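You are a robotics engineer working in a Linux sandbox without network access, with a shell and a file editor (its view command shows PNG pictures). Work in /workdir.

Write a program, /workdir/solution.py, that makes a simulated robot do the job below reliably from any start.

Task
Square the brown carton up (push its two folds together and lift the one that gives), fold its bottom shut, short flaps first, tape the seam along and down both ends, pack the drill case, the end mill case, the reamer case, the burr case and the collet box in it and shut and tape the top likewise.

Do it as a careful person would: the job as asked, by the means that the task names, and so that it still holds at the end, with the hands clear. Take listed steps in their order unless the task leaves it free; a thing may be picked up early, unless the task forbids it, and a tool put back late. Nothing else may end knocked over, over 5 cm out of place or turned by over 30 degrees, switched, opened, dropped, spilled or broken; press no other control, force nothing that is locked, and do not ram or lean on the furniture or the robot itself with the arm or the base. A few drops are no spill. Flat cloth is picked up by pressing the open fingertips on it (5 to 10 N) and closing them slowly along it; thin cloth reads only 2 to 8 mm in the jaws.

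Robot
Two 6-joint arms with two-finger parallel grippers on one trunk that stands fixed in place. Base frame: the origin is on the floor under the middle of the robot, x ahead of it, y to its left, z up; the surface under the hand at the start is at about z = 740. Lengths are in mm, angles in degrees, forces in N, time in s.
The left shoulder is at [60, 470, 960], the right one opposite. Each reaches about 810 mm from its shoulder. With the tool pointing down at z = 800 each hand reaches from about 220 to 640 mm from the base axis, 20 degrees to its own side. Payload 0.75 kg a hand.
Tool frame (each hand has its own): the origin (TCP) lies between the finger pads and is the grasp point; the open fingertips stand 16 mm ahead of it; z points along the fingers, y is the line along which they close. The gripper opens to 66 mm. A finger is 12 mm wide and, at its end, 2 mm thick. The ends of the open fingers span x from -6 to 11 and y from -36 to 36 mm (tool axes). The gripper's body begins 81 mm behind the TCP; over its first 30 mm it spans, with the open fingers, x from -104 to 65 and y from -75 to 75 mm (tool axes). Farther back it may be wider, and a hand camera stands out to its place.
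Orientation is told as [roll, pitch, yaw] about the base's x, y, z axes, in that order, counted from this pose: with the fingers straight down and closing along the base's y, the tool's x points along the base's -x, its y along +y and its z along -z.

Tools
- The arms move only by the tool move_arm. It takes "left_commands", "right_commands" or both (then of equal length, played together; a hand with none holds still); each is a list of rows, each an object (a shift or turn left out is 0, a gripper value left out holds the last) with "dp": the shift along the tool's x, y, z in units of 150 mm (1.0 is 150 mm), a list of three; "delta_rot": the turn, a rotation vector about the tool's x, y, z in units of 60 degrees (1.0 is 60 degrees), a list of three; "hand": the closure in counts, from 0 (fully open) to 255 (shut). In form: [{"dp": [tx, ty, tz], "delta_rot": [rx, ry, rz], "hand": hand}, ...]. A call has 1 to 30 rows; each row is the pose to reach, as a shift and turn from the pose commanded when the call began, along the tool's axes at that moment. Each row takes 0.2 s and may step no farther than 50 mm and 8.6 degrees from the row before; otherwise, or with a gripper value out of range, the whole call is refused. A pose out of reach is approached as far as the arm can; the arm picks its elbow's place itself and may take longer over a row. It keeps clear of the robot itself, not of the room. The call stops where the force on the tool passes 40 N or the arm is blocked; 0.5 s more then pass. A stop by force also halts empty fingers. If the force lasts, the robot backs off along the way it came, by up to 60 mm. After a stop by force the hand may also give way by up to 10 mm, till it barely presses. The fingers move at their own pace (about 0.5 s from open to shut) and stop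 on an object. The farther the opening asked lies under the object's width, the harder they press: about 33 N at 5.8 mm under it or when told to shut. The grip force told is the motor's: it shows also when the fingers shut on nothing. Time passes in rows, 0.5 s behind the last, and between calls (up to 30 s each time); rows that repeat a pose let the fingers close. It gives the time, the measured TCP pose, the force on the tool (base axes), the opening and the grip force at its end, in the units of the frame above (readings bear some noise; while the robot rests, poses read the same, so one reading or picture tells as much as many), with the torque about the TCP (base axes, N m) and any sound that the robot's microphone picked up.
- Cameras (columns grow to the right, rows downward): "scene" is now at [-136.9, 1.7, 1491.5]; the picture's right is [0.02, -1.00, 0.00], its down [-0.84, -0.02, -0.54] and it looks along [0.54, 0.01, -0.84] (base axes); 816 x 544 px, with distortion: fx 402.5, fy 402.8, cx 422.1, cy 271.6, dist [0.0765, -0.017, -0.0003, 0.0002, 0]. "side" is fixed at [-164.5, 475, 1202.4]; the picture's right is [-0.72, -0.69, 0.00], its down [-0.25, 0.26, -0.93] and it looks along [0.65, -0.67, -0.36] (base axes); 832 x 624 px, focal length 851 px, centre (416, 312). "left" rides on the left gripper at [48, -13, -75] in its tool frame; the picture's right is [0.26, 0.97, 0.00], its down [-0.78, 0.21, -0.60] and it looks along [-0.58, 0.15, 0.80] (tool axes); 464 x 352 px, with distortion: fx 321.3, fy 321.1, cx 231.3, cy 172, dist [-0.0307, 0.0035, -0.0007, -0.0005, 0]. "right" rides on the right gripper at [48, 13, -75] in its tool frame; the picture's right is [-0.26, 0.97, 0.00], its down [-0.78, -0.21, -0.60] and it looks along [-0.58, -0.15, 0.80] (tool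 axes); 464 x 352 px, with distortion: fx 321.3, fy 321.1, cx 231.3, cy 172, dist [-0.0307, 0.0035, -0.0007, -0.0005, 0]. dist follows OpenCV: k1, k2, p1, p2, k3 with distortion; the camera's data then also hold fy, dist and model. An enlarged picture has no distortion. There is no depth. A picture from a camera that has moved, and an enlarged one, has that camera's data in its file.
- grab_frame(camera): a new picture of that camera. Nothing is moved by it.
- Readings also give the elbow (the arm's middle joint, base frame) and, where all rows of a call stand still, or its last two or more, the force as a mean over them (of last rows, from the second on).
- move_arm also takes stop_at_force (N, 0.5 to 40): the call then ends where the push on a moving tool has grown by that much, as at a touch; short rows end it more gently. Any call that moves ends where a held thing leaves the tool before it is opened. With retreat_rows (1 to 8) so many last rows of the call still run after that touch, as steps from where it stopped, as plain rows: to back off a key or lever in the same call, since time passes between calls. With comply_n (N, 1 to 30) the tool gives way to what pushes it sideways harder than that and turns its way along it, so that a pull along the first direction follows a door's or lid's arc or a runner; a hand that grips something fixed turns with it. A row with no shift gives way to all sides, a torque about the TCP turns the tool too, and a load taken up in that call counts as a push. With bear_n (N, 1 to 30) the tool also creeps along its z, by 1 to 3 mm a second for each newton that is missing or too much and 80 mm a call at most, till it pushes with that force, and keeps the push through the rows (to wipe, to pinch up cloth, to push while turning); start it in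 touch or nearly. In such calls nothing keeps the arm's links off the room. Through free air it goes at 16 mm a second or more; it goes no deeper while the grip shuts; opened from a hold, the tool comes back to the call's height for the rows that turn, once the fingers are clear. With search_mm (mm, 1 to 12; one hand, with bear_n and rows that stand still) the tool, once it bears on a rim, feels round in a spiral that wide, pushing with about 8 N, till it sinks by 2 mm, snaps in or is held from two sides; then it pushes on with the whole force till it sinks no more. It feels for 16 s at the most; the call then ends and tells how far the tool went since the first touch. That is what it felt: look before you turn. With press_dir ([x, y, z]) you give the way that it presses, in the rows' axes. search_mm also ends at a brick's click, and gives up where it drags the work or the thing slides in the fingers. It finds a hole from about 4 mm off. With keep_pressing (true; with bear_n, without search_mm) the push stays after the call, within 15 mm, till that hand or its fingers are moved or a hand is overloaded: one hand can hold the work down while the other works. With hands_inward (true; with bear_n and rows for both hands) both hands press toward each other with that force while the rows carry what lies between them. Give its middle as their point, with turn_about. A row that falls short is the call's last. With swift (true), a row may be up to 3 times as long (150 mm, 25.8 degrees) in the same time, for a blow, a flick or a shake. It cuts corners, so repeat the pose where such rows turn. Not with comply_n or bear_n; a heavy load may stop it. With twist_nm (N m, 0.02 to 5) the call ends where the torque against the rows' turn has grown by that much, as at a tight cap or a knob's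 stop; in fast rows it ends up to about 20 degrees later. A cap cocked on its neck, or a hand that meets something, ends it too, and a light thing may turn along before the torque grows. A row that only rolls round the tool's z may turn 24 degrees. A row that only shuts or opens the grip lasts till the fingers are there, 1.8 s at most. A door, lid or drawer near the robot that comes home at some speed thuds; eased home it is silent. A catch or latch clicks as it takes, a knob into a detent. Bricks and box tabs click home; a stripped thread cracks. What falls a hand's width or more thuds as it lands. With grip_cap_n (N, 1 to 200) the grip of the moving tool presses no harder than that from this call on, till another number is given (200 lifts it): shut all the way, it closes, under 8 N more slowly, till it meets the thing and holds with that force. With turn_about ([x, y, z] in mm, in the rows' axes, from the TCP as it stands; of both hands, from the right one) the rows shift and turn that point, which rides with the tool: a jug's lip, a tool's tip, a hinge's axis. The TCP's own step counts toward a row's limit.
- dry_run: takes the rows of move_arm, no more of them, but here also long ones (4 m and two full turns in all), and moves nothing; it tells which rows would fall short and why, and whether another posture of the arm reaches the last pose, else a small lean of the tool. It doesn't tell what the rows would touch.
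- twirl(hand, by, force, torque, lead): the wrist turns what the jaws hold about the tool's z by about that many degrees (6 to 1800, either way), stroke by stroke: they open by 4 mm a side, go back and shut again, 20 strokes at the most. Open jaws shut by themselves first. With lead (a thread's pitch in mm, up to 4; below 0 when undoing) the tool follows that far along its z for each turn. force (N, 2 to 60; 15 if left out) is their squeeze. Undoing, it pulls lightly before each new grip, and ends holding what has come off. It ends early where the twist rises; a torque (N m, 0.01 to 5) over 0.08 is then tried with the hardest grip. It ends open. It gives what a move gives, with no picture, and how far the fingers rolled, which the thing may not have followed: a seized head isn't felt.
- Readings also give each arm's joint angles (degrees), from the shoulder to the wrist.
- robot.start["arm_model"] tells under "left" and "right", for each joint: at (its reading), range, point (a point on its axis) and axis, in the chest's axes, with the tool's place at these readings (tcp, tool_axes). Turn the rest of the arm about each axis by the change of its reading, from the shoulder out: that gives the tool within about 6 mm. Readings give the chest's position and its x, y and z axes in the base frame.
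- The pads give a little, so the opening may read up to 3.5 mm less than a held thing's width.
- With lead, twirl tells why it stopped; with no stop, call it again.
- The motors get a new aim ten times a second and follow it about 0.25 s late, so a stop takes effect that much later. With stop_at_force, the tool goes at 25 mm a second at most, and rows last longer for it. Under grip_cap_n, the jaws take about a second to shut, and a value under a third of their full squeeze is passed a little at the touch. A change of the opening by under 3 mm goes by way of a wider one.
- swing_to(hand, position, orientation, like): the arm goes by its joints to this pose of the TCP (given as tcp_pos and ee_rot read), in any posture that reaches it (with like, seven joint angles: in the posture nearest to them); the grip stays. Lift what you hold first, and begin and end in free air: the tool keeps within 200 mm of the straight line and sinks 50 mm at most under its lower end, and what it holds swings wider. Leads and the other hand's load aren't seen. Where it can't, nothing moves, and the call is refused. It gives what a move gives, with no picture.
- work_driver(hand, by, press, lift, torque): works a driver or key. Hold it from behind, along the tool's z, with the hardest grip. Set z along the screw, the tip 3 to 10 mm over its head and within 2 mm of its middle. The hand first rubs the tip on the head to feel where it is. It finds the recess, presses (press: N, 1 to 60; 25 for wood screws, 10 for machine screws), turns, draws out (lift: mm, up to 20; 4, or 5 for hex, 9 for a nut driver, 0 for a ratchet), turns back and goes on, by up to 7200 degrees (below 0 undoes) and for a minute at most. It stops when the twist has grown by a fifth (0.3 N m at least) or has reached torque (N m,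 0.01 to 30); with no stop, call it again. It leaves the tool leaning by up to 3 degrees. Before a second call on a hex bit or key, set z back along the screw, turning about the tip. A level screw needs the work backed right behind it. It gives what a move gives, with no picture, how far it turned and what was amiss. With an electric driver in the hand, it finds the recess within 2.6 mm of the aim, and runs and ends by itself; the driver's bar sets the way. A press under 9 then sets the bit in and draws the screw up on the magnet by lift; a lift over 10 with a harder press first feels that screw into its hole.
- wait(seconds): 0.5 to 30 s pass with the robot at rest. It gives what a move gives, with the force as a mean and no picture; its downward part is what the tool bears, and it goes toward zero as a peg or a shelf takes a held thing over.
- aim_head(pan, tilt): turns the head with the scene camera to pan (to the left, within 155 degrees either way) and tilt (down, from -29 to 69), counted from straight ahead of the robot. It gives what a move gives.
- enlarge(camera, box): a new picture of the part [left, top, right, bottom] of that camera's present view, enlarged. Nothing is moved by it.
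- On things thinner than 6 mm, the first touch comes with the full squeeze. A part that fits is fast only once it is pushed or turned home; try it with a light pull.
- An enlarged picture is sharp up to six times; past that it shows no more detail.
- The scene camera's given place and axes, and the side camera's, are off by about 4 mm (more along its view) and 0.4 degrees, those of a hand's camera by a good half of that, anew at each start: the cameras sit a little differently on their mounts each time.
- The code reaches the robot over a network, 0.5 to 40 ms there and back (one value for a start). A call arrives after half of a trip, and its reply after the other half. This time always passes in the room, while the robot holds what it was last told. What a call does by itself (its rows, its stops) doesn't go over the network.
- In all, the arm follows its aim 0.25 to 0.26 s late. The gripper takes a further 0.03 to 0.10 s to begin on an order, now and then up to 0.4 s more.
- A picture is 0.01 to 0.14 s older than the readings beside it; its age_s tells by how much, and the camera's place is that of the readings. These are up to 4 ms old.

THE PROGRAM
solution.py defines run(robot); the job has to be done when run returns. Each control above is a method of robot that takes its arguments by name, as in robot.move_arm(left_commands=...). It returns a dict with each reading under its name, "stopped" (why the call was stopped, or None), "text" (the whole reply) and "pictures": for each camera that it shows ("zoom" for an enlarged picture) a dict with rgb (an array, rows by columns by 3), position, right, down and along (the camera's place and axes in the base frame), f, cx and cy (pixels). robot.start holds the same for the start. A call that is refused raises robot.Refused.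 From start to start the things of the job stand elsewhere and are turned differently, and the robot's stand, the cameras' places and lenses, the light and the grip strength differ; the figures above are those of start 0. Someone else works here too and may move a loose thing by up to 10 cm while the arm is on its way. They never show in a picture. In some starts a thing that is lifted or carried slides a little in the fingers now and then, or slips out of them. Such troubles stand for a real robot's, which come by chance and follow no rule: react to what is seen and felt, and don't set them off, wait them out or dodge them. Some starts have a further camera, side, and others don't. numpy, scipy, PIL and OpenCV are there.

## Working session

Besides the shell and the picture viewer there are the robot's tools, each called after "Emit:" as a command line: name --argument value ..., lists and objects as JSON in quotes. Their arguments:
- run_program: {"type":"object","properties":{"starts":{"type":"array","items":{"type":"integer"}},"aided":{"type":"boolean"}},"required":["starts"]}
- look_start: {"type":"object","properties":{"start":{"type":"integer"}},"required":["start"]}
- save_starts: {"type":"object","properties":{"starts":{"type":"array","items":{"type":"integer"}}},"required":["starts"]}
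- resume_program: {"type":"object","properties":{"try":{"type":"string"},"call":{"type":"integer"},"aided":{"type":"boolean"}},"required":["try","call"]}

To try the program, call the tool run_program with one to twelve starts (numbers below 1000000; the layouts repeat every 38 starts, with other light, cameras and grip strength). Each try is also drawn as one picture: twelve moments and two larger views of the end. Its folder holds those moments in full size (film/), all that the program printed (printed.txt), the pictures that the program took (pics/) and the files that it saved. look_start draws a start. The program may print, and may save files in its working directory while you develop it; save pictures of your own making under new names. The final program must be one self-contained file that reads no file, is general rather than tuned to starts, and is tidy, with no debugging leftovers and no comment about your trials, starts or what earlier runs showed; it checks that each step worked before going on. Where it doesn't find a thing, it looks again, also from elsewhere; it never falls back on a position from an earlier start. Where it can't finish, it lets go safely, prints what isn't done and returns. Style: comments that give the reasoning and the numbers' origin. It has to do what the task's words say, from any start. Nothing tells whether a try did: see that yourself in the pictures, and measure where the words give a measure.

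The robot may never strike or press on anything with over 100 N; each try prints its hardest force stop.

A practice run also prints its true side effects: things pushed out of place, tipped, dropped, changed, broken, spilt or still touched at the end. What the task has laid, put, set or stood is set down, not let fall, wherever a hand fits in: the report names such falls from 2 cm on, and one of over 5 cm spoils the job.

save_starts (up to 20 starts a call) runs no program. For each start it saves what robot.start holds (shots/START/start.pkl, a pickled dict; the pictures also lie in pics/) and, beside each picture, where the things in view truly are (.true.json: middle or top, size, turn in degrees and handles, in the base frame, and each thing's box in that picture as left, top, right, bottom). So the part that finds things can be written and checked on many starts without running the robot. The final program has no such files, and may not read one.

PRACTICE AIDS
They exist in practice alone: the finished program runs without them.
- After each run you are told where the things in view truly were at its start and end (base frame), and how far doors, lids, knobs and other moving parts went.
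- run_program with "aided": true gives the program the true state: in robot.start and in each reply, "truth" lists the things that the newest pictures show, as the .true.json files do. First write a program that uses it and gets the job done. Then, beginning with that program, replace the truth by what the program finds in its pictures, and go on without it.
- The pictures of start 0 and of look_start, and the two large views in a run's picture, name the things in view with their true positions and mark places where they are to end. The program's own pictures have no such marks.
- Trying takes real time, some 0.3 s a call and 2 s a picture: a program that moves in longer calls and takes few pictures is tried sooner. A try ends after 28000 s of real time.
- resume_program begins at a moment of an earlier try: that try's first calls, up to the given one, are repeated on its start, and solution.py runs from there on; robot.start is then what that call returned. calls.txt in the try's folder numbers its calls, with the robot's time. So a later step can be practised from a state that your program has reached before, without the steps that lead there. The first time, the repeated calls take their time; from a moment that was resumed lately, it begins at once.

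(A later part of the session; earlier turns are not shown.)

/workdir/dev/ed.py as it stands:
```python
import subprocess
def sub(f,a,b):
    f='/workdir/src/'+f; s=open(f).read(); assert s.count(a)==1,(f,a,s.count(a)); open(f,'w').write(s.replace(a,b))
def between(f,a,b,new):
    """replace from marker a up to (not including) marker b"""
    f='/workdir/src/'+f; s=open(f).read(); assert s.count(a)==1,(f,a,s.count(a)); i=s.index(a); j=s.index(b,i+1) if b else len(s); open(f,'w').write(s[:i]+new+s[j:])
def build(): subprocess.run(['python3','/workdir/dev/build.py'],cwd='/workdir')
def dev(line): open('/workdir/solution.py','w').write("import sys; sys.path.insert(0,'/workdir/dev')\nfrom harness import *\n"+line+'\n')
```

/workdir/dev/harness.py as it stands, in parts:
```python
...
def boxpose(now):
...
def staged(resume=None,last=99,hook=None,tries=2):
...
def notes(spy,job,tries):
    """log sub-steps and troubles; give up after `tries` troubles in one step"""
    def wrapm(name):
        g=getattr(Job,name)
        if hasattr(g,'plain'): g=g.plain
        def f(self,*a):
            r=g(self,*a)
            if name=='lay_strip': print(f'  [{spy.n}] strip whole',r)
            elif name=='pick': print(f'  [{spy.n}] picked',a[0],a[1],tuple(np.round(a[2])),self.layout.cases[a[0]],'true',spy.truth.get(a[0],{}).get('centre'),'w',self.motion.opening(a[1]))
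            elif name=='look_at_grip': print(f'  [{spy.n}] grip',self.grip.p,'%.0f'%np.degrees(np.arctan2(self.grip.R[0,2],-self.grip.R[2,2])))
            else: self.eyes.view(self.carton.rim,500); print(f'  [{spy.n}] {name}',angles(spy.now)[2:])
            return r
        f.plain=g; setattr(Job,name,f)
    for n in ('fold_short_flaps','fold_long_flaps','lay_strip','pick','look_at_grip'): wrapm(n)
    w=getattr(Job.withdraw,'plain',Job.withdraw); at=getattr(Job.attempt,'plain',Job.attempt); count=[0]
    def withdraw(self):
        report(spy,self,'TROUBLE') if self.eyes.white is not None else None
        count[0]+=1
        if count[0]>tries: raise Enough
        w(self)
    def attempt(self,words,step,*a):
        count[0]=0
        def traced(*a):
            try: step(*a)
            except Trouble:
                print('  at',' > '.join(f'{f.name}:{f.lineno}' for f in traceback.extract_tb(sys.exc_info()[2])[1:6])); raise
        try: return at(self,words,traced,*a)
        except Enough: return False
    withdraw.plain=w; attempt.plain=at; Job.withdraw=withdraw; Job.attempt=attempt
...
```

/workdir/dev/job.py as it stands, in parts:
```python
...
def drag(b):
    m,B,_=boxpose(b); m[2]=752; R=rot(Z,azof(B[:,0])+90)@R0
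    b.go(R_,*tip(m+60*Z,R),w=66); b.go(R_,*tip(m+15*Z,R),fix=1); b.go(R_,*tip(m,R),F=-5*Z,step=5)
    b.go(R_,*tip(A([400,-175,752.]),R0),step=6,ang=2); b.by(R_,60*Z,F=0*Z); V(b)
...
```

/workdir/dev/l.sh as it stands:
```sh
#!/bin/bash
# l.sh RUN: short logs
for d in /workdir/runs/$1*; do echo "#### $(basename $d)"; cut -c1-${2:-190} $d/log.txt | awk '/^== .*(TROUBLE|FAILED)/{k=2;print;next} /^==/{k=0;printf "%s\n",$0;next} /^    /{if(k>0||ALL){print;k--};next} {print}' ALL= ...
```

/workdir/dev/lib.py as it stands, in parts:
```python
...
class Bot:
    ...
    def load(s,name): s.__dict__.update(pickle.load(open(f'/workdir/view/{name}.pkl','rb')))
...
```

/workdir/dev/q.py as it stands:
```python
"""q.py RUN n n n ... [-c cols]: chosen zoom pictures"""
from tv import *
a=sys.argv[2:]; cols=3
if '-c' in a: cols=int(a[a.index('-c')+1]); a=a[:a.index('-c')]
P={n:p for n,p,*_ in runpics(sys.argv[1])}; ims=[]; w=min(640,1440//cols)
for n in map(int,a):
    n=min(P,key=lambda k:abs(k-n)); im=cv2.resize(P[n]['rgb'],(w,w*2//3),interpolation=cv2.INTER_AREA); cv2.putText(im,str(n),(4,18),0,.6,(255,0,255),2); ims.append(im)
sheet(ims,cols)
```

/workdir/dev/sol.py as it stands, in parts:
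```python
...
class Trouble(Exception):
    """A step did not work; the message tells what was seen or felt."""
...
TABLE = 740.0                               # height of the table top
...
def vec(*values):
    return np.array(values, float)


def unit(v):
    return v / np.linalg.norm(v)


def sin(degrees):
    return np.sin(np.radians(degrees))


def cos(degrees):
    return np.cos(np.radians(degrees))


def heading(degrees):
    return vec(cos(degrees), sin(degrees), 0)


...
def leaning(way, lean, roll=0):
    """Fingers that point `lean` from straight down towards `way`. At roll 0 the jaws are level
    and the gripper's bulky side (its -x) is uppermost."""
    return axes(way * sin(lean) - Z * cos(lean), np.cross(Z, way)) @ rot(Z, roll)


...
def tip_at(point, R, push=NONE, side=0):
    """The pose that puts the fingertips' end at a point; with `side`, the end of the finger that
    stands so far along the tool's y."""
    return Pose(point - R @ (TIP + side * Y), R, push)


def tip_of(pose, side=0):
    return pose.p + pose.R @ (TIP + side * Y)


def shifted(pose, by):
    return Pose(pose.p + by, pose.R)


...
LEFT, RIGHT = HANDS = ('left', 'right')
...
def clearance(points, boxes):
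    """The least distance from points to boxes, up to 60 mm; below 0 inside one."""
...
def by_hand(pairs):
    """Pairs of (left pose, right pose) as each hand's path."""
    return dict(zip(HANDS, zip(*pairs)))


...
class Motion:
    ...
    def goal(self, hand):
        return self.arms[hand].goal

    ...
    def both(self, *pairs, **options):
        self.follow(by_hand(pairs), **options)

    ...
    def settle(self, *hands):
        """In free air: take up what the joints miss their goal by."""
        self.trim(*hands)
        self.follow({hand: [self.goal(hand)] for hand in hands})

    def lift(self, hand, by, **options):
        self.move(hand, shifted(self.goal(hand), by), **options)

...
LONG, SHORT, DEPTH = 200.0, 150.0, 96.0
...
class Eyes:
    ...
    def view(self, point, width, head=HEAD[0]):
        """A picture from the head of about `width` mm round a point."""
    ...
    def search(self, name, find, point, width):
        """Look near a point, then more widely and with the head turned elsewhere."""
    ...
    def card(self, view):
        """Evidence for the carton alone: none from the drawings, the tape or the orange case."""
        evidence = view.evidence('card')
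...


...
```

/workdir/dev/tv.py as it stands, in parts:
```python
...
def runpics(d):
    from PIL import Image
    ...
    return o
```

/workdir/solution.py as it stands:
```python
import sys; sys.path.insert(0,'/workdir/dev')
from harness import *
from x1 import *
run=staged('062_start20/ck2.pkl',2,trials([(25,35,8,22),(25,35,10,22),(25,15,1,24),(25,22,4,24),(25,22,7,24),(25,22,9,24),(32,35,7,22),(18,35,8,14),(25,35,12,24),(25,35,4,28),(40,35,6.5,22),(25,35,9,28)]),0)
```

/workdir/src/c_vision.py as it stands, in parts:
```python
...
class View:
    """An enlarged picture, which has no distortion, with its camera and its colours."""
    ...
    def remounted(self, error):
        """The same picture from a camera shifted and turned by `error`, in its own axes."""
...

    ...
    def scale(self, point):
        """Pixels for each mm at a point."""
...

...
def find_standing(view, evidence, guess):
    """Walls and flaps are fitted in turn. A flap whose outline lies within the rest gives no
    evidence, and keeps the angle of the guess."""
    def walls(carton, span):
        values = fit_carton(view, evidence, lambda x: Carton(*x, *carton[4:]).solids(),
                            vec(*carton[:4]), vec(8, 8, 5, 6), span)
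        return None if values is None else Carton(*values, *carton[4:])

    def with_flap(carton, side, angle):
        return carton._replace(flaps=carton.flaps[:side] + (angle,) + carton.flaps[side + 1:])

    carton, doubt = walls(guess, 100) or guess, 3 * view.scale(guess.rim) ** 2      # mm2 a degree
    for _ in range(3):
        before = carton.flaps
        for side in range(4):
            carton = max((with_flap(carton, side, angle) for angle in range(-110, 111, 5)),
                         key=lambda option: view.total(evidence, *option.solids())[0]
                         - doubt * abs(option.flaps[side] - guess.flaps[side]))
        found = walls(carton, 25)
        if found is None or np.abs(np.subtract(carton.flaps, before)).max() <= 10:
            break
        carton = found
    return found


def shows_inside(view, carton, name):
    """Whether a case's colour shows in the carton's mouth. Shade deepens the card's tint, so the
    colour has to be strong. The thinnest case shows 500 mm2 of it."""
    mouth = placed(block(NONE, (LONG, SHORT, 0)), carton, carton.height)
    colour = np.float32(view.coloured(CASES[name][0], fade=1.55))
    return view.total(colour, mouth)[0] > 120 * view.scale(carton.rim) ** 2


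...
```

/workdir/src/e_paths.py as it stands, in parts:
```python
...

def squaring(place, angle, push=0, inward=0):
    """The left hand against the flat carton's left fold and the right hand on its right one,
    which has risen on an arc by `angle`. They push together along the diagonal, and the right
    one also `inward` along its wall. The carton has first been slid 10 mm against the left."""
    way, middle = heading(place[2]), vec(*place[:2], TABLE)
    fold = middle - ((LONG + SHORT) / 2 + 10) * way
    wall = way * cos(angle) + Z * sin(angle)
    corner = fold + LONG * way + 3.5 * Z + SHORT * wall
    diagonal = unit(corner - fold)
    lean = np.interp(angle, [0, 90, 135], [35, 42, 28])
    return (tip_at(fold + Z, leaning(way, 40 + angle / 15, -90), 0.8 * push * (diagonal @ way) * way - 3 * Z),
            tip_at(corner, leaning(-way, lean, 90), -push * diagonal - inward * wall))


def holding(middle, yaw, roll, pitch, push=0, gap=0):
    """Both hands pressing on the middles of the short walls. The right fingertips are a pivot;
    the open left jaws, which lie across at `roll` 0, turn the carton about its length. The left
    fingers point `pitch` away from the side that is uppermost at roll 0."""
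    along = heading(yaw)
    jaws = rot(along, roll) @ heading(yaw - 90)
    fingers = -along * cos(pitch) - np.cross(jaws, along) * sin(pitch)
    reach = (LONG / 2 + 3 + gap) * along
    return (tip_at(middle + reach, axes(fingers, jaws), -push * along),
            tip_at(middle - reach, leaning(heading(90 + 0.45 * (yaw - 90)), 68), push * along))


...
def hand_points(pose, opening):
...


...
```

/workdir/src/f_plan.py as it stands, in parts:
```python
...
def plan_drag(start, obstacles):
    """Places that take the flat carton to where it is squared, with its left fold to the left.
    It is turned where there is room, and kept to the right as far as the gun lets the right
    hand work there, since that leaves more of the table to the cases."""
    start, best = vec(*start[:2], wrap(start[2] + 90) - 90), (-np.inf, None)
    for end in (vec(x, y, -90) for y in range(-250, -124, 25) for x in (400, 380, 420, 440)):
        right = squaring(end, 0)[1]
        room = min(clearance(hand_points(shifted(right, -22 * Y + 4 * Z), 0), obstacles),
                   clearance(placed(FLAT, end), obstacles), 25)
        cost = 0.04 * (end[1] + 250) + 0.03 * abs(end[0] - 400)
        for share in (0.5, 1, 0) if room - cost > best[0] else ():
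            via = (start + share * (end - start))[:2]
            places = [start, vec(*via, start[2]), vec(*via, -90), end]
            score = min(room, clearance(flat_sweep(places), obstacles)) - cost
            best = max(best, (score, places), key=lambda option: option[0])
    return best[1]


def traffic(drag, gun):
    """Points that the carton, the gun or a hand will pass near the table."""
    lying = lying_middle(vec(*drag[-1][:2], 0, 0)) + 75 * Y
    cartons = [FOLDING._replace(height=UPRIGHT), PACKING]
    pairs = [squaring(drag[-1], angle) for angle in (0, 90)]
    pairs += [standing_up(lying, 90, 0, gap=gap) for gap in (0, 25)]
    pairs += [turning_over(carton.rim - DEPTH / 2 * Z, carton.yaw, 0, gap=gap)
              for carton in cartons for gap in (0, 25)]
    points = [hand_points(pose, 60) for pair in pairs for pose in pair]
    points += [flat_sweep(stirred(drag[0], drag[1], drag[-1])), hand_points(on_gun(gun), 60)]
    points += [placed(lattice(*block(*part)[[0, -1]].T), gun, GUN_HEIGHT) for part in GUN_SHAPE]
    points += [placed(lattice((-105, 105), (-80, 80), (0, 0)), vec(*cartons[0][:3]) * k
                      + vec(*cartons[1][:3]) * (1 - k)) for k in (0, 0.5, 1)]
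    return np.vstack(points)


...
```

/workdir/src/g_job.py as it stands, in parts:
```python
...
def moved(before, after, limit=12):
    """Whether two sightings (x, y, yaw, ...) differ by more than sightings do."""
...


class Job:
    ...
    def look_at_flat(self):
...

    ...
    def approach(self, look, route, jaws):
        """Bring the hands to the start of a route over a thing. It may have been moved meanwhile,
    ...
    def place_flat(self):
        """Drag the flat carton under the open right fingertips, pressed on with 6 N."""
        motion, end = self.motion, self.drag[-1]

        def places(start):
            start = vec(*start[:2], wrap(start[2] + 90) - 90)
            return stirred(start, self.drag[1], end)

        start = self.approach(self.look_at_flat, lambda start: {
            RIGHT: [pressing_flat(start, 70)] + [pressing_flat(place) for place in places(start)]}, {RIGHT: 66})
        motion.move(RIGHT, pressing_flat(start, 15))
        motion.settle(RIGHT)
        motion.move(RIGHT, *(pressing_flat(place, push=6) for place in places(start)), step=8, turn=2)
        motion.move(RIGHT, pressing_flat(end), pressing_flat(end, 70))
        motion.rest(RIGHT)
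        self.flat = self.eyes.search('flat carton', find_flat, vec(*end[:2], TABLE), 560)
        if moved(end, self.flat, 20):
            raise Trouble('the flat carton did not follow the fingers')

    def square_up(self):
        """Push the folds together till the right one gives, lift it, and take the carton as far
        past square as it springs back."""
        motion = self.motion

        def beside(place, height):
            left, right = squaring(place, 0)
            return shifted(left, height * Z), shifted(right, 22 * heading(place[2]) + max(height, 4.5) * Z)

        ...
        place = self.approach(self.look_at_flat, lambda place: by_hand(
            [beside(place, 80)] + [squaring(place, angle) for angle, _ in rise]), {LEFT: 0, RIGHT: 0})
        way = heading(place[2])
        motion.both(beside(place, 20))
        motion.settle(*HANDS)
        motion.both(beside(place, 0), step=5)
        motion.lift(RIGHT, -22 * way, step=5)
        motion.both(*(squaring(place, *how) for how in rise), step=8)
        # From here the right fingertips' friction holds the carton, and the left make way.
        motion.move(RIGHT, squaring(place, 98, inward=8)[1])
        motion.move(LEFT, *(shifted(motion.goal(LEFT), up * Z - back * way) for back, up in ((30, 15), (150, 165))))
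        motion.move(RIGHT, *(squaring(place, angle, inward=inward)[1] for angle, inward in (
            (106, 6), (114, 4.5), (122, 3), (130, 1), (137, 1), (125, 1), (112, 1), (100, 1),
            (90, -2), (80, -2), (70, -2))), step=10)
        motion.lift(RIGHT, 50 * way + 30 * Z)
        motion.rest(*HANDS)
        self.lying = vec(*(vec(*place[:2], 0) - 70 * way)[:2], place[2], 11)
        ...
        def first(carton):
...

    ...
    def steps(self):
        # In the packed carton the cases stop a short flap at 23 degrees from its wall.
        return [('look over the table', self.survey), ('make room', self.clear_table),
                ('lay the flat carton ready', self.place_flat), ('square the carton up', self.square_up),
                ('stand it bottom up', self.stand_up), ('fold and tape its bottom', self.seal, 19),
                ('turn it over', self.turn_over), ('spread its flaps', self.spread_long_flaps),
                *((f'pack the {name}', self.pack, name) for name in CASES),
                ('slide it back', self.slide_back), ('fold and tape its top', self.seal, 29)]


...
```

```bash
cd /workdir/dev; python3 - <<'E'
from ed import *
between('e_paths.py',"def squaring(","def holding(",'''SLIDE = 13                                  # room for a fingertip beside each fold


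def squaring(place, angle, push=0, inward=0):
    """The left hand against the flat carton's left fold and the right hand on its right one,
    which has risen on an arc by `angle` (2 when flat). They push together along the diagonal,
    and the right one also `inward` along its wall. The carton has first been slid against the
    left. At a lean of 24 a finger's edge is nearly upright, and bears on the crease itself."""
    way, middle = heading(place[2]), vec(*place[:2], TABLE)
    fold = middle - ((LONG + SHORT) / 2 + SLIDE) * way
    wall = way * cos(angle) + Z * sin(angle)
    corner = fold + LONG * way + 3.5 * Z + SHORT * wall
    diagonal = unit(corner - fold)
    left = leaning(way, np.interp(angle, [10, 40, 90], [25, 40, 46]), -90)
    right = leaning(-way, np.interp(angle, [10, 35, 90, 135], [24, 36, 42, 28]), 90)
    return (tip_at(fold + Z, left, 0.9 * push * (diagonal @ way) * way - 3 * Z),
            tip_at(corner, right, -push * diagonal - inward * wall))


def beside_folds(place, height, push=0):
    """Both hands' fingertips `height` over the table, clear of the flat carton's folds."""
    left, right = (pose._replace(p=pose.p + (TABLE + 2 + height - tip_of(pose)[2]) * Z, push=-push * Z)
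                   for pose in squaring(place, 0))
    return left, right._replace(p=right.p + 2 * SLIDE * heading(place[2]))


''')
sub('f_plan.py',"""        right = squaring(end, 0)[1]
        room = min(clearance(hand_points(shifted(right, -22 * Y + 4 * Z), 0), obstacles),
""","""        room = min(clearance(hand_points(beside_folds(end, 0)[1], 0), obstacles),
""")
sub('f_plan.py',"pairs = [squaring(drag[-1], angle) for angle in (0, 90)]","pairs = [squaring(drag[-1], angle) for angle in (0, 40, 90)]")
between('g_job.py',"    def square_up(self):","        # From here the right fingertips'",'''    def start_fold(self, place, height):
        """Push the folds together and lift the right one; tells whether it gave, and if not lays
        the carton down again. The flat carton's creases lie only 3 mm off the line of the push,
        so the fold gives only to 22 N from a fingertip 3 to 9 mm over the table, which is felt
        for first. By 35 degrees, a fold that gives has brought the hands 16 mm closer."""
        motion, way = self.motion, heading(place[2])
        motion.both(beside_folds(place, 20))
        motion.settle(*HANDS)
        motion.both(beside_folds(place, 0, 3), step=5)
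        level = tip_of(motion.pose(RIGHT))[2] + height
        for ahead, share in ((0, 1), (3, 0.8), (3, 0.7), (3, 0.6)):
            rise = level - tip_of(motion.pose(RIGHT))[2]
            motion.lift(RIGHT, share * rise * Z - ahead * way)
        offset = (motion.goal(RIGHT).p - squaring(place, 2)[1].p)[2] * Z

        def push(*steps):
            pairs = [squaring(place, *how) for how in steps]
            motion.both(*((left, right._replace(p=right.p + offset)) for left, right in pairs), step=8)
            return np.linalg.norm(tip_of(motion.pose(LEFT)) - tip_of(motion.pose(RIGHT)))

        if push((2, 0), (2, 6), (2, 20), (4, 22)) - push((10, 20), (20, 13), (35, 8)) > 7:
            return True
        push((15, 8), (2, 4), (2, 0))
        motion.both(beside_folds(place, 8), beside_folds(place, 20))
        return False

    def square_up(self):
        """Lift the fold that gives, and take the carton as far past square as it springs back."""
        motion = self.motion
        if moved(self.drag[-1], self.look_at_flat(), 20):
            self.place_flat()
        place = self.approach(self.look_at_flat, lambda place: by_hand(
            [beside_folds(place, 80)] + [squaring(place, angle) for angle in (2, 35, 65, 95)]), {LEFT: 0, RIGHT: 0})
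        way = heading(place[2])
        if not any(self.start_fold(place, height) for height in (6.5, 8, 5)):
            raise Trouble('the fold did not give')
        motion.both(*(squaring(place, *how) for how in ((50, 6), (65, 5), (80, 4), (95, 3))), step=8)
''')
sub('g_job.py',"""        self.flat = self.eyes.search('flat carton', find_flat, vec(*end[:2], TABLE), 560)
        if moved(end, self.flat, 20):""","""        self.flat = end
        if moved(end, self.look_at_flat(), 20):""") if 0 else None
sub('g_job.py',"('lay the flat carton ready', self.place_flat), ","")
build()
s=open('harness.py').read()
s=s.replace("            elif name=='look_at_grip'","            elif name=='start_fold': print(f'  [{spy.n}] fold gave',r,a[1])\n            elif name=='look_at_grip'").replace("'pick','look_at_grip')","'pick','look_at_grip','start_fold')")
open('harness.py','w').write(s)
dev("run=staged()")
E
sed -n '/def steps/,/^def run/p' ../src/g_job.py
```

```text
    def steps(self):
        # In the packed carton the cases stop a short flap at 23 degrees from its wall.
        return [('look over the table', self.survey), ('make room', self.clear_table),
                ('square the carton up', self.square_up),
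                ('stand it bottom up', self.stand_up), ('fold and tape its bottom', self.seal, 19),
                ('turn it over', self.turn_over), ('spread its flaps', self.spread_long_flaps),
                *((f'pack the {name}', self.pack, name) for name in CASES),
                ('slide it back', self.slide_back), ('fold and tape its top', self.seal, 29)]


def run(robot):
```

Emit:
run_program --starts '[0,20]' --aided true

```text
start 0: the program ran to its end; ended at 491 s after 221 calls; force stops 1, the hardest at 46 N; side effects: pk carton left bottom is still touched; pk carton right bottom is still touched; picture: runs/067_start0/film.png
truly, at the start (base frame, mm): brown carton middle [445.0, -277.0, 742.0], turned -82.0 degrees; drill case middle [347.0, -48.0, 751.0], turned 27.0 degrees; brown carton inside top [404.0, -283.0, 818.0], turned -82.0 degrees; end mill case middle [417.0, 79.0, 752.0], turned -27.0 degrees; reamer case middle [510.0, -49.0, 753.0], turned 66.0 degrees; burr case middle [599.0, 130.0, 750.0], turned 26.0 degrees; collet box middle [475.0, 209.0, 764.0], turned -87.0 degrees; brown carton left wall middle [442.0, -252.0, 748.0], turned to 2.0 degrees (shut 90.0, open 0.0); brown carton left bottom flap middle [360.0, -264.0, 748.0], turned to 0.0 degrees (shut 90.0, open 0.0); brown carton front bottom flap middle [360.0, -289.0, 742.0], turned to 0.0 degrees (shut 90.0, open 0.0); brown carton left top flap middle [523.0, -241.0, 748.0], turned to 0.0 degrees (shut 90.0, open 0.0); brown carton front top flap middle [531.0, -265.0, 742.0], turned to 0.0 degrees (shut 90.0, open 0.0); brown carton back wall middle [466.0, -426.0, 751.0], turned to 178.0 degrees (shut 90.0, open 0.0); brown carton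 back bottom flap middle [381.0, -438.0, 751.0], turned to 0.0 degrees (shut 90.0, open 0.0); brown carton back top flap middle [552.0, -414.0, 751.0], turned to 0.0 degrees (shut 90.0, open 0.0); brown carton right bottom flap middle [388.0, -462.0, 744.0], turned to -0.0 degrees (shut 90.0, open 0.0)
truly, at the end (base frame, mm): brown carton middle [258.0, -52.0, 864.0], turned -53.0 degrees; drill case middle [544.0, 130.0, 751.0], turned -46.0 degrees; brown carton inside top [319.0, -6.0, 906.0], turned -53.0 degrees; end mill case middle [403.0, 199.0, 752.0], turned 90.0 degrees; reamer case middle [334.0, 204.0, 753.0], turned -91.0 degrees; burr case middle [593.0, 213.0, 750.0], turned -91.0 degrees; collet box middle [475.0, 209.0, 764.0], turned -87.0 degrees; brown carton left bottom flap middle [272.0, 57.0, 877.0], turned to 143.7 degrees (shut 90.0, open 0.0); brown carton right wall middle [381.0, -88.0, 864.0], turned to 89.1 degrees (shut 90.0, open 0.0); brown carton left wall middle [259.0, 75.0, 864.0], turned to 89.1 degrees (shut 90.0, open 0.0); brown carton right bottom flap middle [378.0, -85.0, 946.0], turned to 6.2 degrees (shut 90.0, open 0.0); brown carton back wall middle [382.0, 39.0, 864.0], turned to 90.9 degrees (shut 90.0, open 0.0); brown carton front bottom flap middle [249.0, -58.0, 949.0], turned to -15.8 degrees (shut 90.0, open 0.0); brown carton back bottom flap middle [383.0, 39.0, 950.0], turned to -1.2 degrees (shut 90.0, open 0.0); brown carton left top flap middle [259.0, 75.0, 781.0], turned to -0.0 degrees (shut 90.0, open 0.0); brown carton right top flap middle [381.0, -88.0, 782.0], turned to 0.0 degrees (shut 90.0, open 0.0)
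truly, parts that move: brown carton left wall turns from 90 (shut) to 0 (open) degrees: 2 at the start, 2 to 97.7 on the way, 89.1 at the end; brown carton left bottom flap turns from 90 (shut) to 0 (open) degrees: 0 at the start, 0 to 143.7 on the way, 143.7 at the end; brown carton front bottom flap turns from 90 (shut) to 0 (open) degrees: 0 at the start, -34.9 to 0.1 on the way, -15.8 at the end; brown carton left top flap turns from 90 (shut) to 0 (open) degrees: 0 at the start, 0 to 0 on the way, -0 at the end; brown carton front top flap turns from 90 (shut) to 0 (open) degrees: 0 at the start, -0.4 to 1.3 on the way, -0.4 at the end; brown carton back wall turns from 90 (shut) to 0 (open) degrees: 178 at the start, 82.3 to 178 on the way, 90.9 at the end; brown carton back bottom flap turns from 90 (shut) to 0 (open) degrees: 0 at the start, -4.2 to 0 on the way, -1.2 at the end; brown carton back top flap turns from 90 (shut) to 0 (open) degrees: 0 at the start, 0 to 1 on the way, 1 at the end

start 20: the program ran to its end; ended at 1261 s after 615 calls; force stops 3, the hardest at 53 N; side effects: pk burrs is still touched; pk carton left top is still touched; picture: runs/067_start20/film.png
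truly, at the start (base frame, mm): brown carton middle [437.0, -156.0, 742.0], turned -130.0 degrees; drill case middle [482.0, 215.0, 751.0], turned 62.0 degrees; brown carton inside top [405.0, -129.0, 818.0], turned -130.0 degrees; end mill case middle [334.0, 293.0, 752.0], turned 94.0 degrees; reamer case middle [476.0, 65.0, 753.0], turned -154.0 degrees; burr case middle [322.0, 144.0, 750.0], turned -131.0 degrees; collet box middle [603.0, 226.0, 764.0], turned 64.0 degrees; brown carton left bottom flap middle [390.0, -84.0, 748.0], turned to 0.0 degrees (shut 90.0, open 0.0); brown carton front bottom flap middle [371.0, -100.0, 742.0], turned to 0.0 degrees (shut 90.0, open 0.0); brown carton left wall middle [453.0, -137.0, 748.0], turned to 2.0 degrees (shut 90.0, open 0.0); brown carton back bottom flap middle [274.0, -215.0, 751.0], turned to 0.0 degrees (shut 90.0, open 0.0); brown carton right bottom flap middle [261.0, -237.0, 744.0], turned to -0.0 degrees (shut 90.0, open 0.0); brown carton back wall middle [340.0, -271.0, 751.0], turned to 178.0 degrees (shut 90.0, open 0.0); brown carton left top flap middle [516.0, -190.0, 748.0], turned to 0.0 degrees (shut 90.0, open 0.0); brown carton front top flap middle [503.0, -211.0, 742.0], turned to 0.0 degrees (shut 90.0, open 0.0); brown carton back top flap middle [406.0, -326.0, 751.0], turned to 0.0 degrees (shut 90.0, open 0.0)
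truly, at the end (base frame, mm): brown carton middle [423.0, 5.0, 790.0], turned -89.0 degrees; drill case middle [348.0, -47.0, 758.0], turned 2.0 degrees; brown carton inside top [347.0, 4.0, 748.0], turned -89.0 degrees; end mill case middle [343.0, 59.0, 759.0], turned 3.0 degrees; reamer case middle [343.0, 6.0, 756.0], turned 2.0 degrees; burr case middle [306.0, 42.0, 837.0], turned 0.0 degrees; collet box middle [603.0, 226.0, 764.0], turned 64.0 degrees; brown carton left top flap middle [344.0, 101.0, 872.0], turned to 3.7 degrees (shut 90.0, open 0.0); brown carton left wall middle [344.0, 104.0, 790.0], turned to 88.6 degrees (shut 90.0, open 0.0); brown carton back wall middle [270.0, -1.0, 790.0], turned to 91.4 degrees (shut 90.0, open 0.0); brown carton left bottom flap middle [346.0, 66.0, 745.0], turned to 89.7 degrees (shut 90.0, open 0.0); brown carton back top flap middle [234.0, -2.0, 851.0], turned to -69.8 degrees (shut 90.0, open 0.0); brown carton back bottom flap middle [308.0, -1.0, 742.0], turned to 90.0 degrees (shut 90.0, open 0.0); brown carton front bottom flap middle [385.0, 5.0, 742.0], turned to 90.0 degrees (shut 90.0, open 0.0); brown carton front top flap middle [459.0, 6.0, 852.0], turned to -68.5 degrees (shut 90.0, open 0.0); brown carton right bottom flap middle [347.0, -62.0, 745.0], turned to 89.7 degrees (shut 90.0, open 0.0)
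truly, parts that move: brown carton left bottom flap turns from 90 (shut) to 0 (open) degrees: 0 at the start, 0 to 160 on the way, 89.7 at the end; brown carton front bottom flap turns from 90 (shut) to 0 (open) degrees: 0 at the start, -1.5 to 90.5 on the way, 90 at the end; brown carton left wall turns from 90 (shut) to 0 (open) degrees: 2 at the start, 2 to 97.8 on the way, 88.6 at the end; brown carton back bottom flap turns from 90 (shut) to 0 (open) degrees: 0 at the start, -1.5 to 90.4 on the way, 90 at the end; brown carton right bottom flap turns from 90 (shut) to 0 (open) degrees: -0 at the start, -0 to 163.9 on the way, 89.7 at the end; brown carton back wall turns from 90 (shut) to 0 (open) degrees: 178 at the start, 82.2 to 178 on the way, 91.4 at the end; brown carton left top flap turns from 90 (shut) to 0 (open) degrees: 0 at the start, -3.1 to 3.8 on the way, 3.7 at the end; brown carton front top flap turns from 90 (shut) to 0 (open) degrees: 0 at the start, -120.6 to 1.3 on the way, -68.5 at the end
```

```bash
cd /workdir/dev; ./l.sh 067
```

```text
#### 067_start0
== [50] 0 look over the table t=119 cpu=16 heard 
  [65] picked burr case left (np.float64(0.0), np.float64(30.0), np.float64(0.0), np.float64(0.0)) [594.2 133.1  27.1] true [599.0, 130.0, 750.0] w 34.8
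  [81] picked end mill case left (np.float64(0.0), np.float64(-10.0), np.float64(0.0), np.float64(0.0)) [414.6  79.8 153.6] true [417.0, 79.0, 752.0] w 39.4
  [97] picked reamer case left (np.float64(180.0), np.float64(20.0), np.float64(23.0), np.float64(0.0)) [512.5 -43.6  67.3] true [510.0, -49.0, 753.0] w 25.3
  [115] picked drill case left (np.float64(180.0), np.float64(0.0), np.float64(0.0), np.float64(0.0)) [349.  -47.1  28.6] true [347.0, -48.0, 751.0] w 44.9
== [125] 1 make room t=280 cpu=45 heard 
  [152] fold gave True 6.5
== [161] 2 square the carton up t=361 cpu=50 heard 
== [177] 3 stand it bottom up t=399 cpu=55 heard 
  at seal:1872 > f:101 > fold_short_flaps:1727 > grip:384 > follow:375
Trying to fold and tape its bottom: move_arm was refused: 259 is not a number from 0 to 255.
== [188] TROUBLE t=426 cpu=60 heard 
    [331.0, -132.0, 864.0] -32.0 90 bbf=-4.2 bw=114 fbf=-34.9 lbf=59.3 ltf=0 lw=65.9 rbf=15.5 rtf=-0 rw=66
    true [394.  -88.5 863.9] yaw -31.9 up [-0.  0. -1.] th 65.9 | seen [385.3 -82.8 142.5 -22.7 912.    0.    0.    0.    0. ]
  [201] NOTE  stopped in row 21 (left hand): the force on the tool passed its limit at 46 N (the readings are from
  at seal:1872 > f:101 > fold_short_flaps:1724 > both:381 > follow:375
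Trying to fold and tape its bottom: stopped in row 21 (left hand): the force on the tool passed its limit at 46 N (the readings are from after the stop); the commanded pose is now the measur
== [202] TROUBLE t=455 cpu=64 heard 
    [278.0, -96.0, 864.0] -55.0 90 bbf=-1.3 bw=93 fbf=-16 lbf=84 ltf=-0 lw=87 rbf=8.8 rtf=0 rw=87
    true [342.7 -55.2 863.8] yaw -54.9 up [-0. -0. -1.] th 87.0 | seen [353.  -90.9 124.5  -5.5 912.    0.    5.  -15.    0. ]
  [219] NOTE right hand out of reach, approached as far as the arm can: row 1 (row 1: the arm can't take that pose from this posture; None
  at seal:1872 > f:101 > fold_short_flaps:1730 > grip:384 > follow:375
Trying to fold and tape its bottom: a pose was out of reach.
== [220] TROUBLE t=491 cpu=68 heard 
    [258.0, -52.0, 864.0] -53.0 90 bbf=-1.2 bw=90.9 fbf=-15.8 lbf=143.7 ltf=-0 lw=89.1 rbf=6.2 rtf=0 rw=89.1
    true [320.   -6.5 864. ] yaw -53.1 up [ 0.  0. -1.] th 89.1 | seen [340.5 -55.3 126.5  -6.  912.    0.    5.  -15.    0. ]
== [221] FAILED t=491 cpu=68 heard 
    [258.0, -52.0, 864.0] -53.0 90 bbf=-1.2 bw=90.9 fbf=-15.8 lbf=143.7 ltf=-0 lw=89.1 rbf=6.2 rtf=0 rw=89.1
    true [320.   -6.5 864. ] yaw -53.1 up [ 0.  0. -1.] th 89.1 | seen [340.5 -55.3 126.5  -6.  912.    0.    5.  -15.    0. ]
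#### 067_start20
== [50] 0 look over the table t=120 cpu=16 heard 
  [66] picked burr case left (np.float64(180.0), np.float64(0.0), np.float64(0.0), np.float64(0.0)) [327.7 138.5  48.8] true [322.0, 144.0, 750.0] w 35.2
  [83] picked reamer case left (np.float64(0.0), np.float64(0.0), np.float64(0.0), np.float64(0.0)) [481.3  57.2  25.9] true [476.0, 65.0, 753.0] w 25.3
== [92] 1 make room t=206 cpu=33 heard 
  [121] fold gave True 6.5
== [130] 2 square the carton up t=299 cpu=39 heard 
== [146] 3 stand it bottom up t=337 cpu=43 heard 
  [160] NOTE  stopped in row 1 (left hand): the held thing left the tool; the commanded pose is now the measured o
  [167] fold_short_flaps [326.0, -133.0, 864.0] -40.0 90 bbf=-1.4 fbf=-1.4 rbf=99.3 rw=87.4
  [187] fold_long_flaps [333.0, -138.0, 864.0] -32.0 90 bbf=90.4 btf=0.2 bw=91.3 fbf=90.4 lbf=92.9 ltf=0 lw=88.7 rbf=91.6 rw=88.7
  [201] grip [-53.7 -17.5  -1.1] 50
  [223] NOTE heard: snap None
  [223] strip whole True
  at seal:1879
Trying to fold and tape its bottom: the seam is not taped shut from end to end.
== [241] TROUBLE t=548 cpu=67 heard eard: rip, ripheard: rip, rip, rip, ripheard: ripheard: snap
    [332.0, -130.0, 864.0] -32.0 90 bbf=90.4 bw=91.3 fbf=90.4 lbf=92.8 lw=88.7 rbf=91.5
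    true [374.2 -66.  863.7] yaw -32.0 up [-0.  0. -1.] th 88.7 | seen [375.6 -70.6 148.   -5.6 912.   90.   95.   90.   90. ]
  [264] fold_long_flaps [333.0, -130.0, 864.0] -32.0 90 bbf=90.4 bw=91.3 fbf=90.4 ftf=-0.8 lbf=92.8 ltf=0 lw=88.7 rbf=91.5 rw=88.7
  [278] grip [-53.7 -17.5  -0.1] 50
  [299] strip whole True
  [300] NOTE heard: snap None
  at seal:1879
Trying to fold and tape its bottom: the seam is not taped shut from end to end.
== [317] TROUBLE t=713 cpu=77 heard  ripheard: rip, rip, rip, ripheard: ripheard: ripheard: snap
    [331.0, -123.0, 864.0] -32.0 90 bbf=90.4 bw=91.3 lbf=92.7 lw=88.7
    true [372.8 -58.3 864. ] yaw -32.0 up [ 0. -0. -1.] th 88.7 | seen [373.9 -62.9 148.   -5.6 912.   90.   95.   90.   90. ]
  [340] fold_long_flaps [331.0, -122.0, 864.0] -32.0 90 bbf=90.4 bw=91.3 fbf=90.3 ftf=-0.5 lbf=92.7 ltf=0 lw=88.7 rbf=91.4 rw=88.7
  [354] grip [-52.3 -17.5  -0.1] 50
  [376] NOTE heard: snap None
  [376] strip whole True
== [394] 4 fold and tape its bottom t=879 cpu=88 heard  ripheard: rip, ripheard: ripheard: ripheard: ripheard: snap
== [412] 5 turn it over t=930 cpu=94 heard 
== [433] 6 spread its flaps t=971 cpu=101 heard 
  [444] picked drill case left (np.int64(0), np.int64(18), np.int64(0), np.int64(26)) [488.8 208.5  61.6] true [482.0, 215.0, 751.0] w 44.9
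== [454] 7 pack the drill case t=1006 cpu=106 heard 
  at pack:1609 > f:101 > pick:1551 > check_held:1558
Trying to pack the end mill case: the end mill case is not squarely in the jaws (0.0 mm).
== [465] TROUBLE t=1020 cpu=109 heard 
    [425.0, 5.0, 790.0] -89.0 90 bbf=90.1 btf=-69.8 bw=91.4 fbf=90.1 ftf=-68.6 lbf=89.8 ltf=0 lw=88.6
    true [347.8   1.7 790. ] yaw -88.6 up [-0.  0.  1.] th 88.6 | seen [345.   -3.5  91.    1.5 838.    0.    0.  -65.  -60. ]
  [480] picked end mill case left (np.int64(0), np.int64(18), np.int64(0), np.int64(26)) [273.7 265.4  90.3] true [267.0, 270.0, 752.0] w 39.6
== [490] 8 pack the end mill case t=1060 cpu=114 heard 
  [501] picked reamer case left (np.int64(0), np.int64(12), np.int64(0), np.int64(24)) [516.4 342.5  89.6] true [508.0, 347.0, 753.0] w 25.3
== [511] 9 pack the reamer case t=1093 cpu=120 heard 
  [526] picked burr case left (np.int64(0), np.int64(6), np.int64(0), np.int64(22)) [576.8 340.1  90. ] true [568.0, 347.0, 750.0] w 34.9
  [535] NOTE  stopped in row 4 (left hand): the force on the tool passed its limit at 48 N (the readings are from 
  at pack:1611 > set_down:1567 > move:378 > follow:375 > send:351
Trying to pack the burr case: stopped in row 4 (left hand): the force on the tool passed its limit at 48 N (the readings are from after the stop); the commanded pose is now the measured one.
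== [536] TROUBLE t=1131 cpu=138 heard 
    [423.0, 5.0, 790.0] -89.0 90 bbf=90.1 btf=-69.8 bw=91.4 fbf=90.1 ftf=-68.5 lbf=89.8 ltf=-2.1 lw=88.6 rbf=89.8
    true [346.4   2.  790.1] yaw -88.9 up [-0.  0.  1.] th 88.6 | seen [298.2  48.2 112.6   5.6 838.    0.    0.  -65.  -60. ]
  [565] picked burr case left (np.int64(0), np.int64(6), np.int64(0), np.int64(22)) [579.9 346.6  90.5] true [571.0, 354.0, 750.0] w 34.8
  [574] NOTE  stopped in row 3 (left hand): the force on the tool passed its limit at 53 N (the readings are from 
  at pack:1611 > set_down:1567 > move:378 > follow:375 > send:351
Trying to pack the burr case: stopped in row 3 (left hand): the force on the tool passed its limit at 53 N (the readings are from after the stop); the commanded pose is now the measured one.
== [575] TROUBLE t=1196 cpu=156 heard 
    [423.0, 5.0, 790.0] -89.0 90 bbf=90 btf=-69.7 bw=91.4 fbf=90 ftf=-68.5 lbf=89.7 ltf=2.4 lw=88.6 rbf=89.7
    true [346.4   2.  790.1] yaw -88.9 up [-0.  0.  1.] th 88.6 | seen [327.6  45.3  91.1  36.  838.    0.   -5.  -65.  -60. ]
  [604] picked burr case left (np.int64(0), np.int64(6), np.int64(0), np.int64(22)) [581.9 350.   91. ] true [573.0, 358.0, 750.0] w 35.4
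  [613] NOTE  stopped in row 4 (left hand): the force on the tool passed its limit at 51 N (the readings are from 
  at pack:1611 > set_down:1567 > move:378 > follow:375 > send:351
Trying to pack the burr case: stopped in row 4 (left hand): the force on the tool passed its limit at 51 N (the readings are from after the stop); the commanded pose is now the measured one.
== [614] TROUBLE t=1260 cpu=175 heard 
    [423.0, 5.0, 790.0] -89.0 90 bbf=90 btf=-69.8 bw=91.4 fbf=90 ftf=-68.5 lbf=89.7 ltf=3.7 lw=88.6 rbf=89.7
    true [346.4   2.  790.1] yaw -88.9 up [-0.  0.  1.] th 88.6 | seen [327.6  45.3  91.   36.  838.    0.   -5.  -65.  -60. ]
== [615] FAILED t=1260 cpu=175 heard 
    [423.0, 5.0, 790.0] -89.0 90 bbf=90 btf=-69.8 bw=91.4 fbf=90 ftf=-68.5 lbf=89.7 ltf=3.7 lw=88.6 rbf=89.7
    true [346.4   2.  790.1] yaw -88.9 up [-0.  0.  1.] th 88.6 | seen [327.6  45.3  91.   36.  838.    0.   -5.  -65.  -60. ]
```

```bash
cd /workdir/dev; grep -A2 "== .* [23] s" ../runs/067*/log.txt | cut -c20-200; python3 q.py 067_start0 161 177 182 188 -c 4; cp ../view/s.png ../view/s2.png;  python3 q.py 067_start20 187 240 316 527 566 393 -c 3
```

```text
log.txt:== [161] 2 square the carton up t=361 cpu=50 heard 
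log.txt-    [415.0, -177.0, 742.0] -89.0 0 bbf=0 btf=0 bw=108.4 rbf=-0 rtf=-0 rw=71.6
log.txt-    true [ 415.2 -200.7  814.9] yaw -89.4 up [1. 0. 0.] th 71.6 | seen [ 412.4 -196.5  -89.4   14.5]
log.txt:== [177] 3 stand it bottom up t=399 cpu=55 heard 
log.txt-    [319.0, -124.0, 864.0] -38.0 90 bbf=0 fbf=0.1 lbf=0 rbf=-0 rw=68.8
log.txt-    true [384.9 -84.5 863.6] yaw -38.1 up [ 0. -0. -1.] th 68.8 | seen [385.5 -82.9 142.5 -22.6 912.    0.    0.    0.    0. ]

/log.txt:== [130] 2 square the carton up t=299 cpu=39 heard 
/log.txt-    [388.0, -161.0, 742.0] -90.0 0 bbf=0 btf=0 bw=108 rbf=-0 rtf=-0 rw=72
/log.txt-    true [ 387.8 -184.   814.8] yaw -90.1 up [ 1. -0.  0.] th 72.0 | seen [ 388.2 -186.9  -90.9   14. ]
/log.txt:== [146] 3 stand it bottom up t=337 cpu=43 heard 
/log.txt-    [331.0, -137.0, 864.0] -39.0 90 bbf=0 fbf=0.2 lbf=0 rbf=-0 rw=87.1
/log.txt-    true [382.5 -80.1 863.6] yaw -39.5 up [ 0. -0. -1.] th 87.1 | seen [387.  -85.7 141.1  -5.1 912.    0.    0.    0.    0. ]
```

View /workdir/view/s2.png

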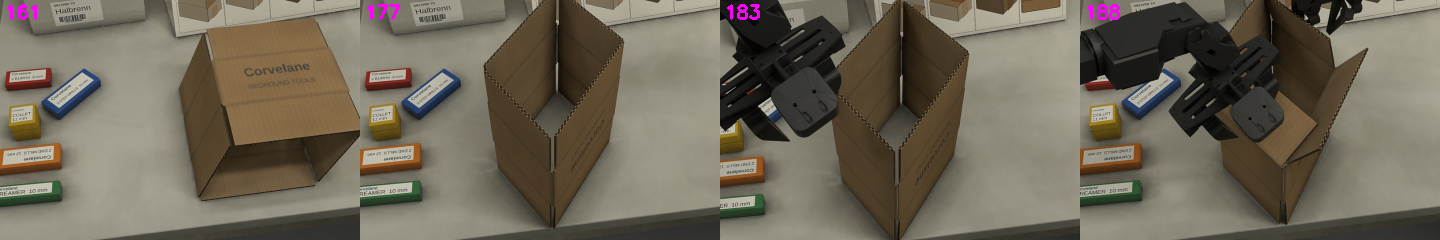

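View /workdir/view/s.png

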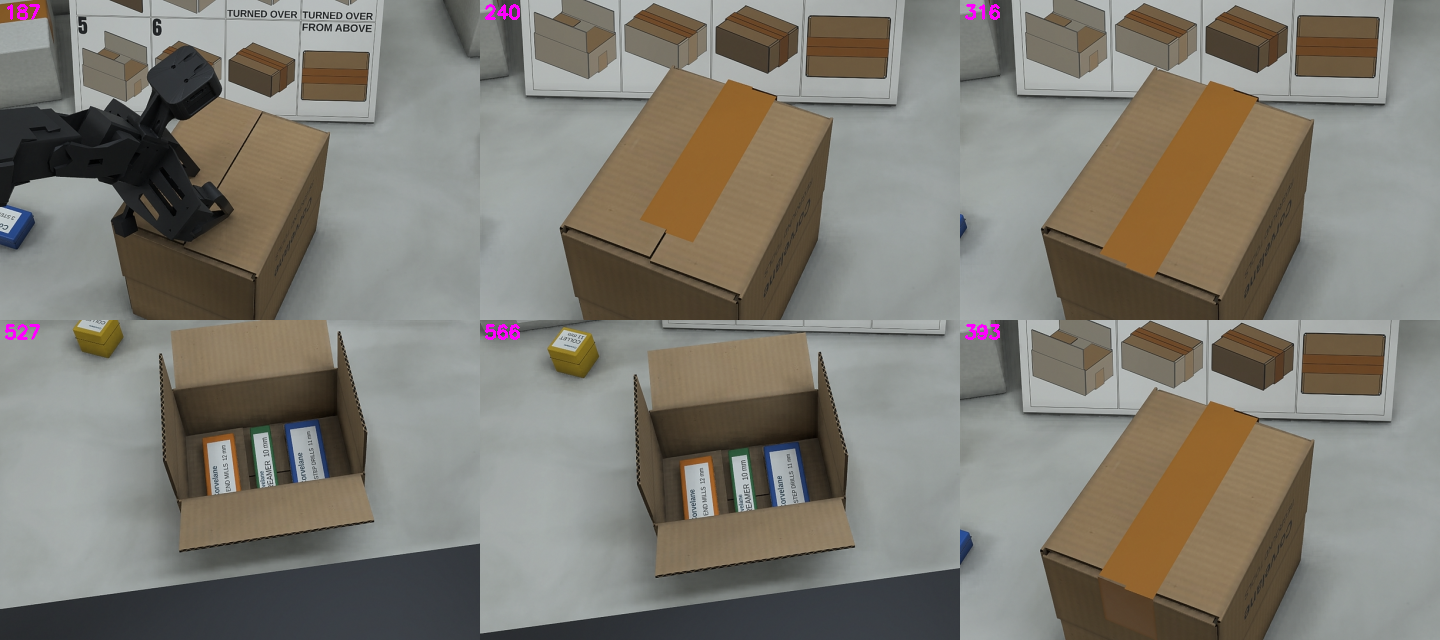

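```bash
cd /workdir/dev; grep -A2 "square_up" ../runs/04[5-7]*/log.txt | cut -c1-200; python3 - <<'E'
from ed import *
sub('c_vision.py','''def shows_inside(''','''def without_holes(evidence):
    """What card or the robot surround, such as cases in the carton, does not speak against it."""
    _, patches, stats, _ = cv2.connectedComponentsWithStats(np.uint8(evidence < -0.2))
    outside = np.unique(np.r_[patches[0], patches[-1], patches[:, 0], patches[:, -1]])
    hole = (evidence < -0.2) & ~np.isin(patches, outside) & (stats[patches, 4] < 0.05 * evidence.size)
    return np.where(hole, np.float32(0), evidence)


def shows_inside(''') if 0 else None
sub('c_vision.py','''    def walls(carton, span):''','''    _, patches, stats, _ = cv2.connectedComponentsWithStats(np.uint8(evidence < 0))
    enclosed = stats[patches, 4] < 12000 * view.scale(guess.rim) ** 2
    enclosed &= ~np.isin(patches, np.r_[patches[0], patches[-1], patches[:, 0], patches[:, -1]])
    evidence = np.where(enclosed & (evidence < 0), np.float32(0), evidence)

    def walls(carton, span):''')
sub('c_vision.py','''    evidence, and keeps the angle of the guess."""''','''    evidence, and keeps the angle of the guess. What card encloses may be the cases in it."""''')
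build()
dev("run=staged('067_start0/ck1.pkl',3,sqlog,0)")
E
cat > t23.py <<'E'
from tv import *
from harness import boxpose
job=pickle.load(open('../runs/067_start20/ck9.pkl','rb'))[2]
for n,pic,now,q in runpics('067_start20'):
    if n in (434,455,491,512,527,566,536):
        v=View(pic,job.eyes.white).remounted(job.eyes.mounting); t0=time.time(); c=find_standing(v,job.eyes.card(v),job.carton); b=boxpose(now); print(n,c and np.array([*c[:5],*c.flaps]),b and b[0],'%.1f'%(time.time()-t0))
E
python3 t23.py
```

```text
../runs/047_start34/log.txt:== [92] 3 square_up[] t=235 cpu=27 heard 
../runs/047_start34/log.txt-    [398.0, -73.0, 742.0] -86.0 0 bbf=0 btf=0 bw=109 rbf=-0 rtf=-0 rw=71
../runs/047_start34/log.txt-    true [400.2 -97.4 814.4] yaw -85.7 up [ 1.   0.1 -0. ] th 71.0 | seen [400.5 -97.1 -86.1  15.4]
434 [345.   -3.5  91.    1.5 838.    0.    0.  -65.  -60. ] [347.8   1.7 790. ] 2.2
455 [345.   -3.5  91.    1.5 838.    0.    0.  -65.  -60. ] None 1.8
491 [345.   -3.5  91.    1.5 838.    0.    0.  -65.  -60. ] None 1.7
512 [345.   -3.5  91.    1.5 838.    0.    0.  -65.  -60. ] [347.7   1.7 789.8] 1.7
527 [344.9  -3.6  90.9   1.4 838.    0.    0.  -65.  -60. ] [347.7   1.8 790. ] 1.8
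536 [343.3  -2.6  91.2   1.9 838.    0.    0.  -65.  -60. ] [346.4   2.  790.1] 1.4
566 [343.5  -2.3  90.8   1.4 838.    0.    0.  -65.  -60. ] [346.    1.9 790. ] 1.6
```

Emit:
resume_program --try "067_start0" --call 125 --aided true

```text
start 0: the program ran to its end; ended at 423 s after 126 calls; force stops 0; side effects: none; picture: runs/068_start0/film.png
truly, at the start (base frame, mm): brown carton middle [445.0, -277.0, 742.0], turned -82.0 degrees; drill case middle [347.0, -48.0, 751.0], turned 27.0 degrees; brown carton inside top [404.0, -283.0, 818.0], turned -82.0 degrees; end mill case middle [417.0, 79.0, 752.0], turned -27.0 degrees; reamer case middle [510.0, -49.0, 753.0], turned 66.0 degrees; burr case middle [599.0, 130.0, 750.0], turned 26.0 degrees; collet box middle [475.0, 209.0, 764.0], turned -87.0 degrees; brown carton left wall middle [442.0, -252.0, 748.0], turned to 2.0 degrees (shut 90.0, open 0.0); brown carton left bottom flap middle [360.0, -264.0, 748.0], turned to 0.0 degrees (shut 90.0, open 0.0); brown carton front bottom flap middle [360.0, -289.0, 742.0], turned to 0.0 degrees (shut 90.0, open 0.0); brown carton left top flap middle [523.0, -241.0, 748.0], turned to 0.0 degrees (shut 90.0, open 0.0); brown carton front top flap middle [531.0, -265.0, 742.0], turned to 0.0 degrees (shut 90.0, open 0.0); brown carton back wall middle [466.0, -426.0, 751.0], turned to 178.0 degrees (shut 90.0, open 0.0); brown carton back bottom flap middle [381.0, -438.0, 751.0], turned to 0.0 degrees (shut 90.0, open 0.0); brown carton back top flap middle [552.0, -414.0, 751.0], turned to 0.0 degrees (shut 90.0, open 0.0); brown carton right bottom flap middle [388.0, -462.0, 744.0], turned to -0.0 degrees (shut 90.0, open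 0.0)
truly, at the end (base frame, mm): brown carton middle [322.0, -132.0, 864.0], turned -38.0 degrees; drill case middle [542.0, 132.0, 751.0], turned -46.0 degrees; brown carton inside top [370.0, -72.0, 906.0], turned -38.0 degrees; end mill case middle [399.0, 199.0, 752.0], turned 89.0 degrees; reamer case middle [339.0, 205.0, 753.0], turned -91.0 degrees; burr case middle [594.0, 214.0, 750.0], turned -90.0 degrees; collet box middle [475.0, 209.0, 764.0], turned -87.0 degrees; brown carton front bottom flap middle [322.0, -132.0, 950.0], turned to 0.1 degrees (shut 90.0, open 0.0); brown carton right bottom flap middle [464.0, -151.0, 946.0], turned to -0.0 degrees (shut 90.0, open 0.0); brown carton back bottom flap middle [447.0, -42.0, 950.0], turned to 0.0 degrees (shut 90.0, open 0.0); brown carton right wall middle [465.0, -150.0, 864.0], turned to 73.4 degrees (shut 90.0, open 0.0); brown carton left bottom flap middle [305.0, -24.0, 946.0], turned to 0.0 degrees (shut 90.0, open 0.0)
truly, parts that move: brown carton left wall turns from 90 (shut) to 0 (open) degrees: 2 at the start, 2 to 135 on the way, 73.4 at the end; brown carton left bottom flap turns from 90 (shut) to 0 (open) degrees: 0 at the start, 0 to 0 on the way, 0 at the end; brown carton front bottom flap turns from 90 (shut) to 0 (open) degrees: 0 at the start, 0 to 0.2 on the way, 0.1 at the end; brown carton left top flap turns from 90 (shut) to 0 (open) degrees: 0 at the start, 0 to 0 on the way, 0 at the end; brown carton front top flap turns from 90 (shut) to 0 (open) degrees: 0 at the start, 0 to 1.5 on the way, 1.5 at the end; brown carton back wall turns from 90 (shut) to 0 (open) degrees: 178 at the start, 45 to 178 on the way, 106.6 at the end; brown carton back bottom flap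 turns from 90 (shut) to 0 (open) degrees: 0 at the start, 0 to 0 on the way, 0 at the end; brown carton back top flap turns from 90 (shut) to 0 (open) degrees: 0 at the start, 0 to 0 on the way, 0 at the end
```

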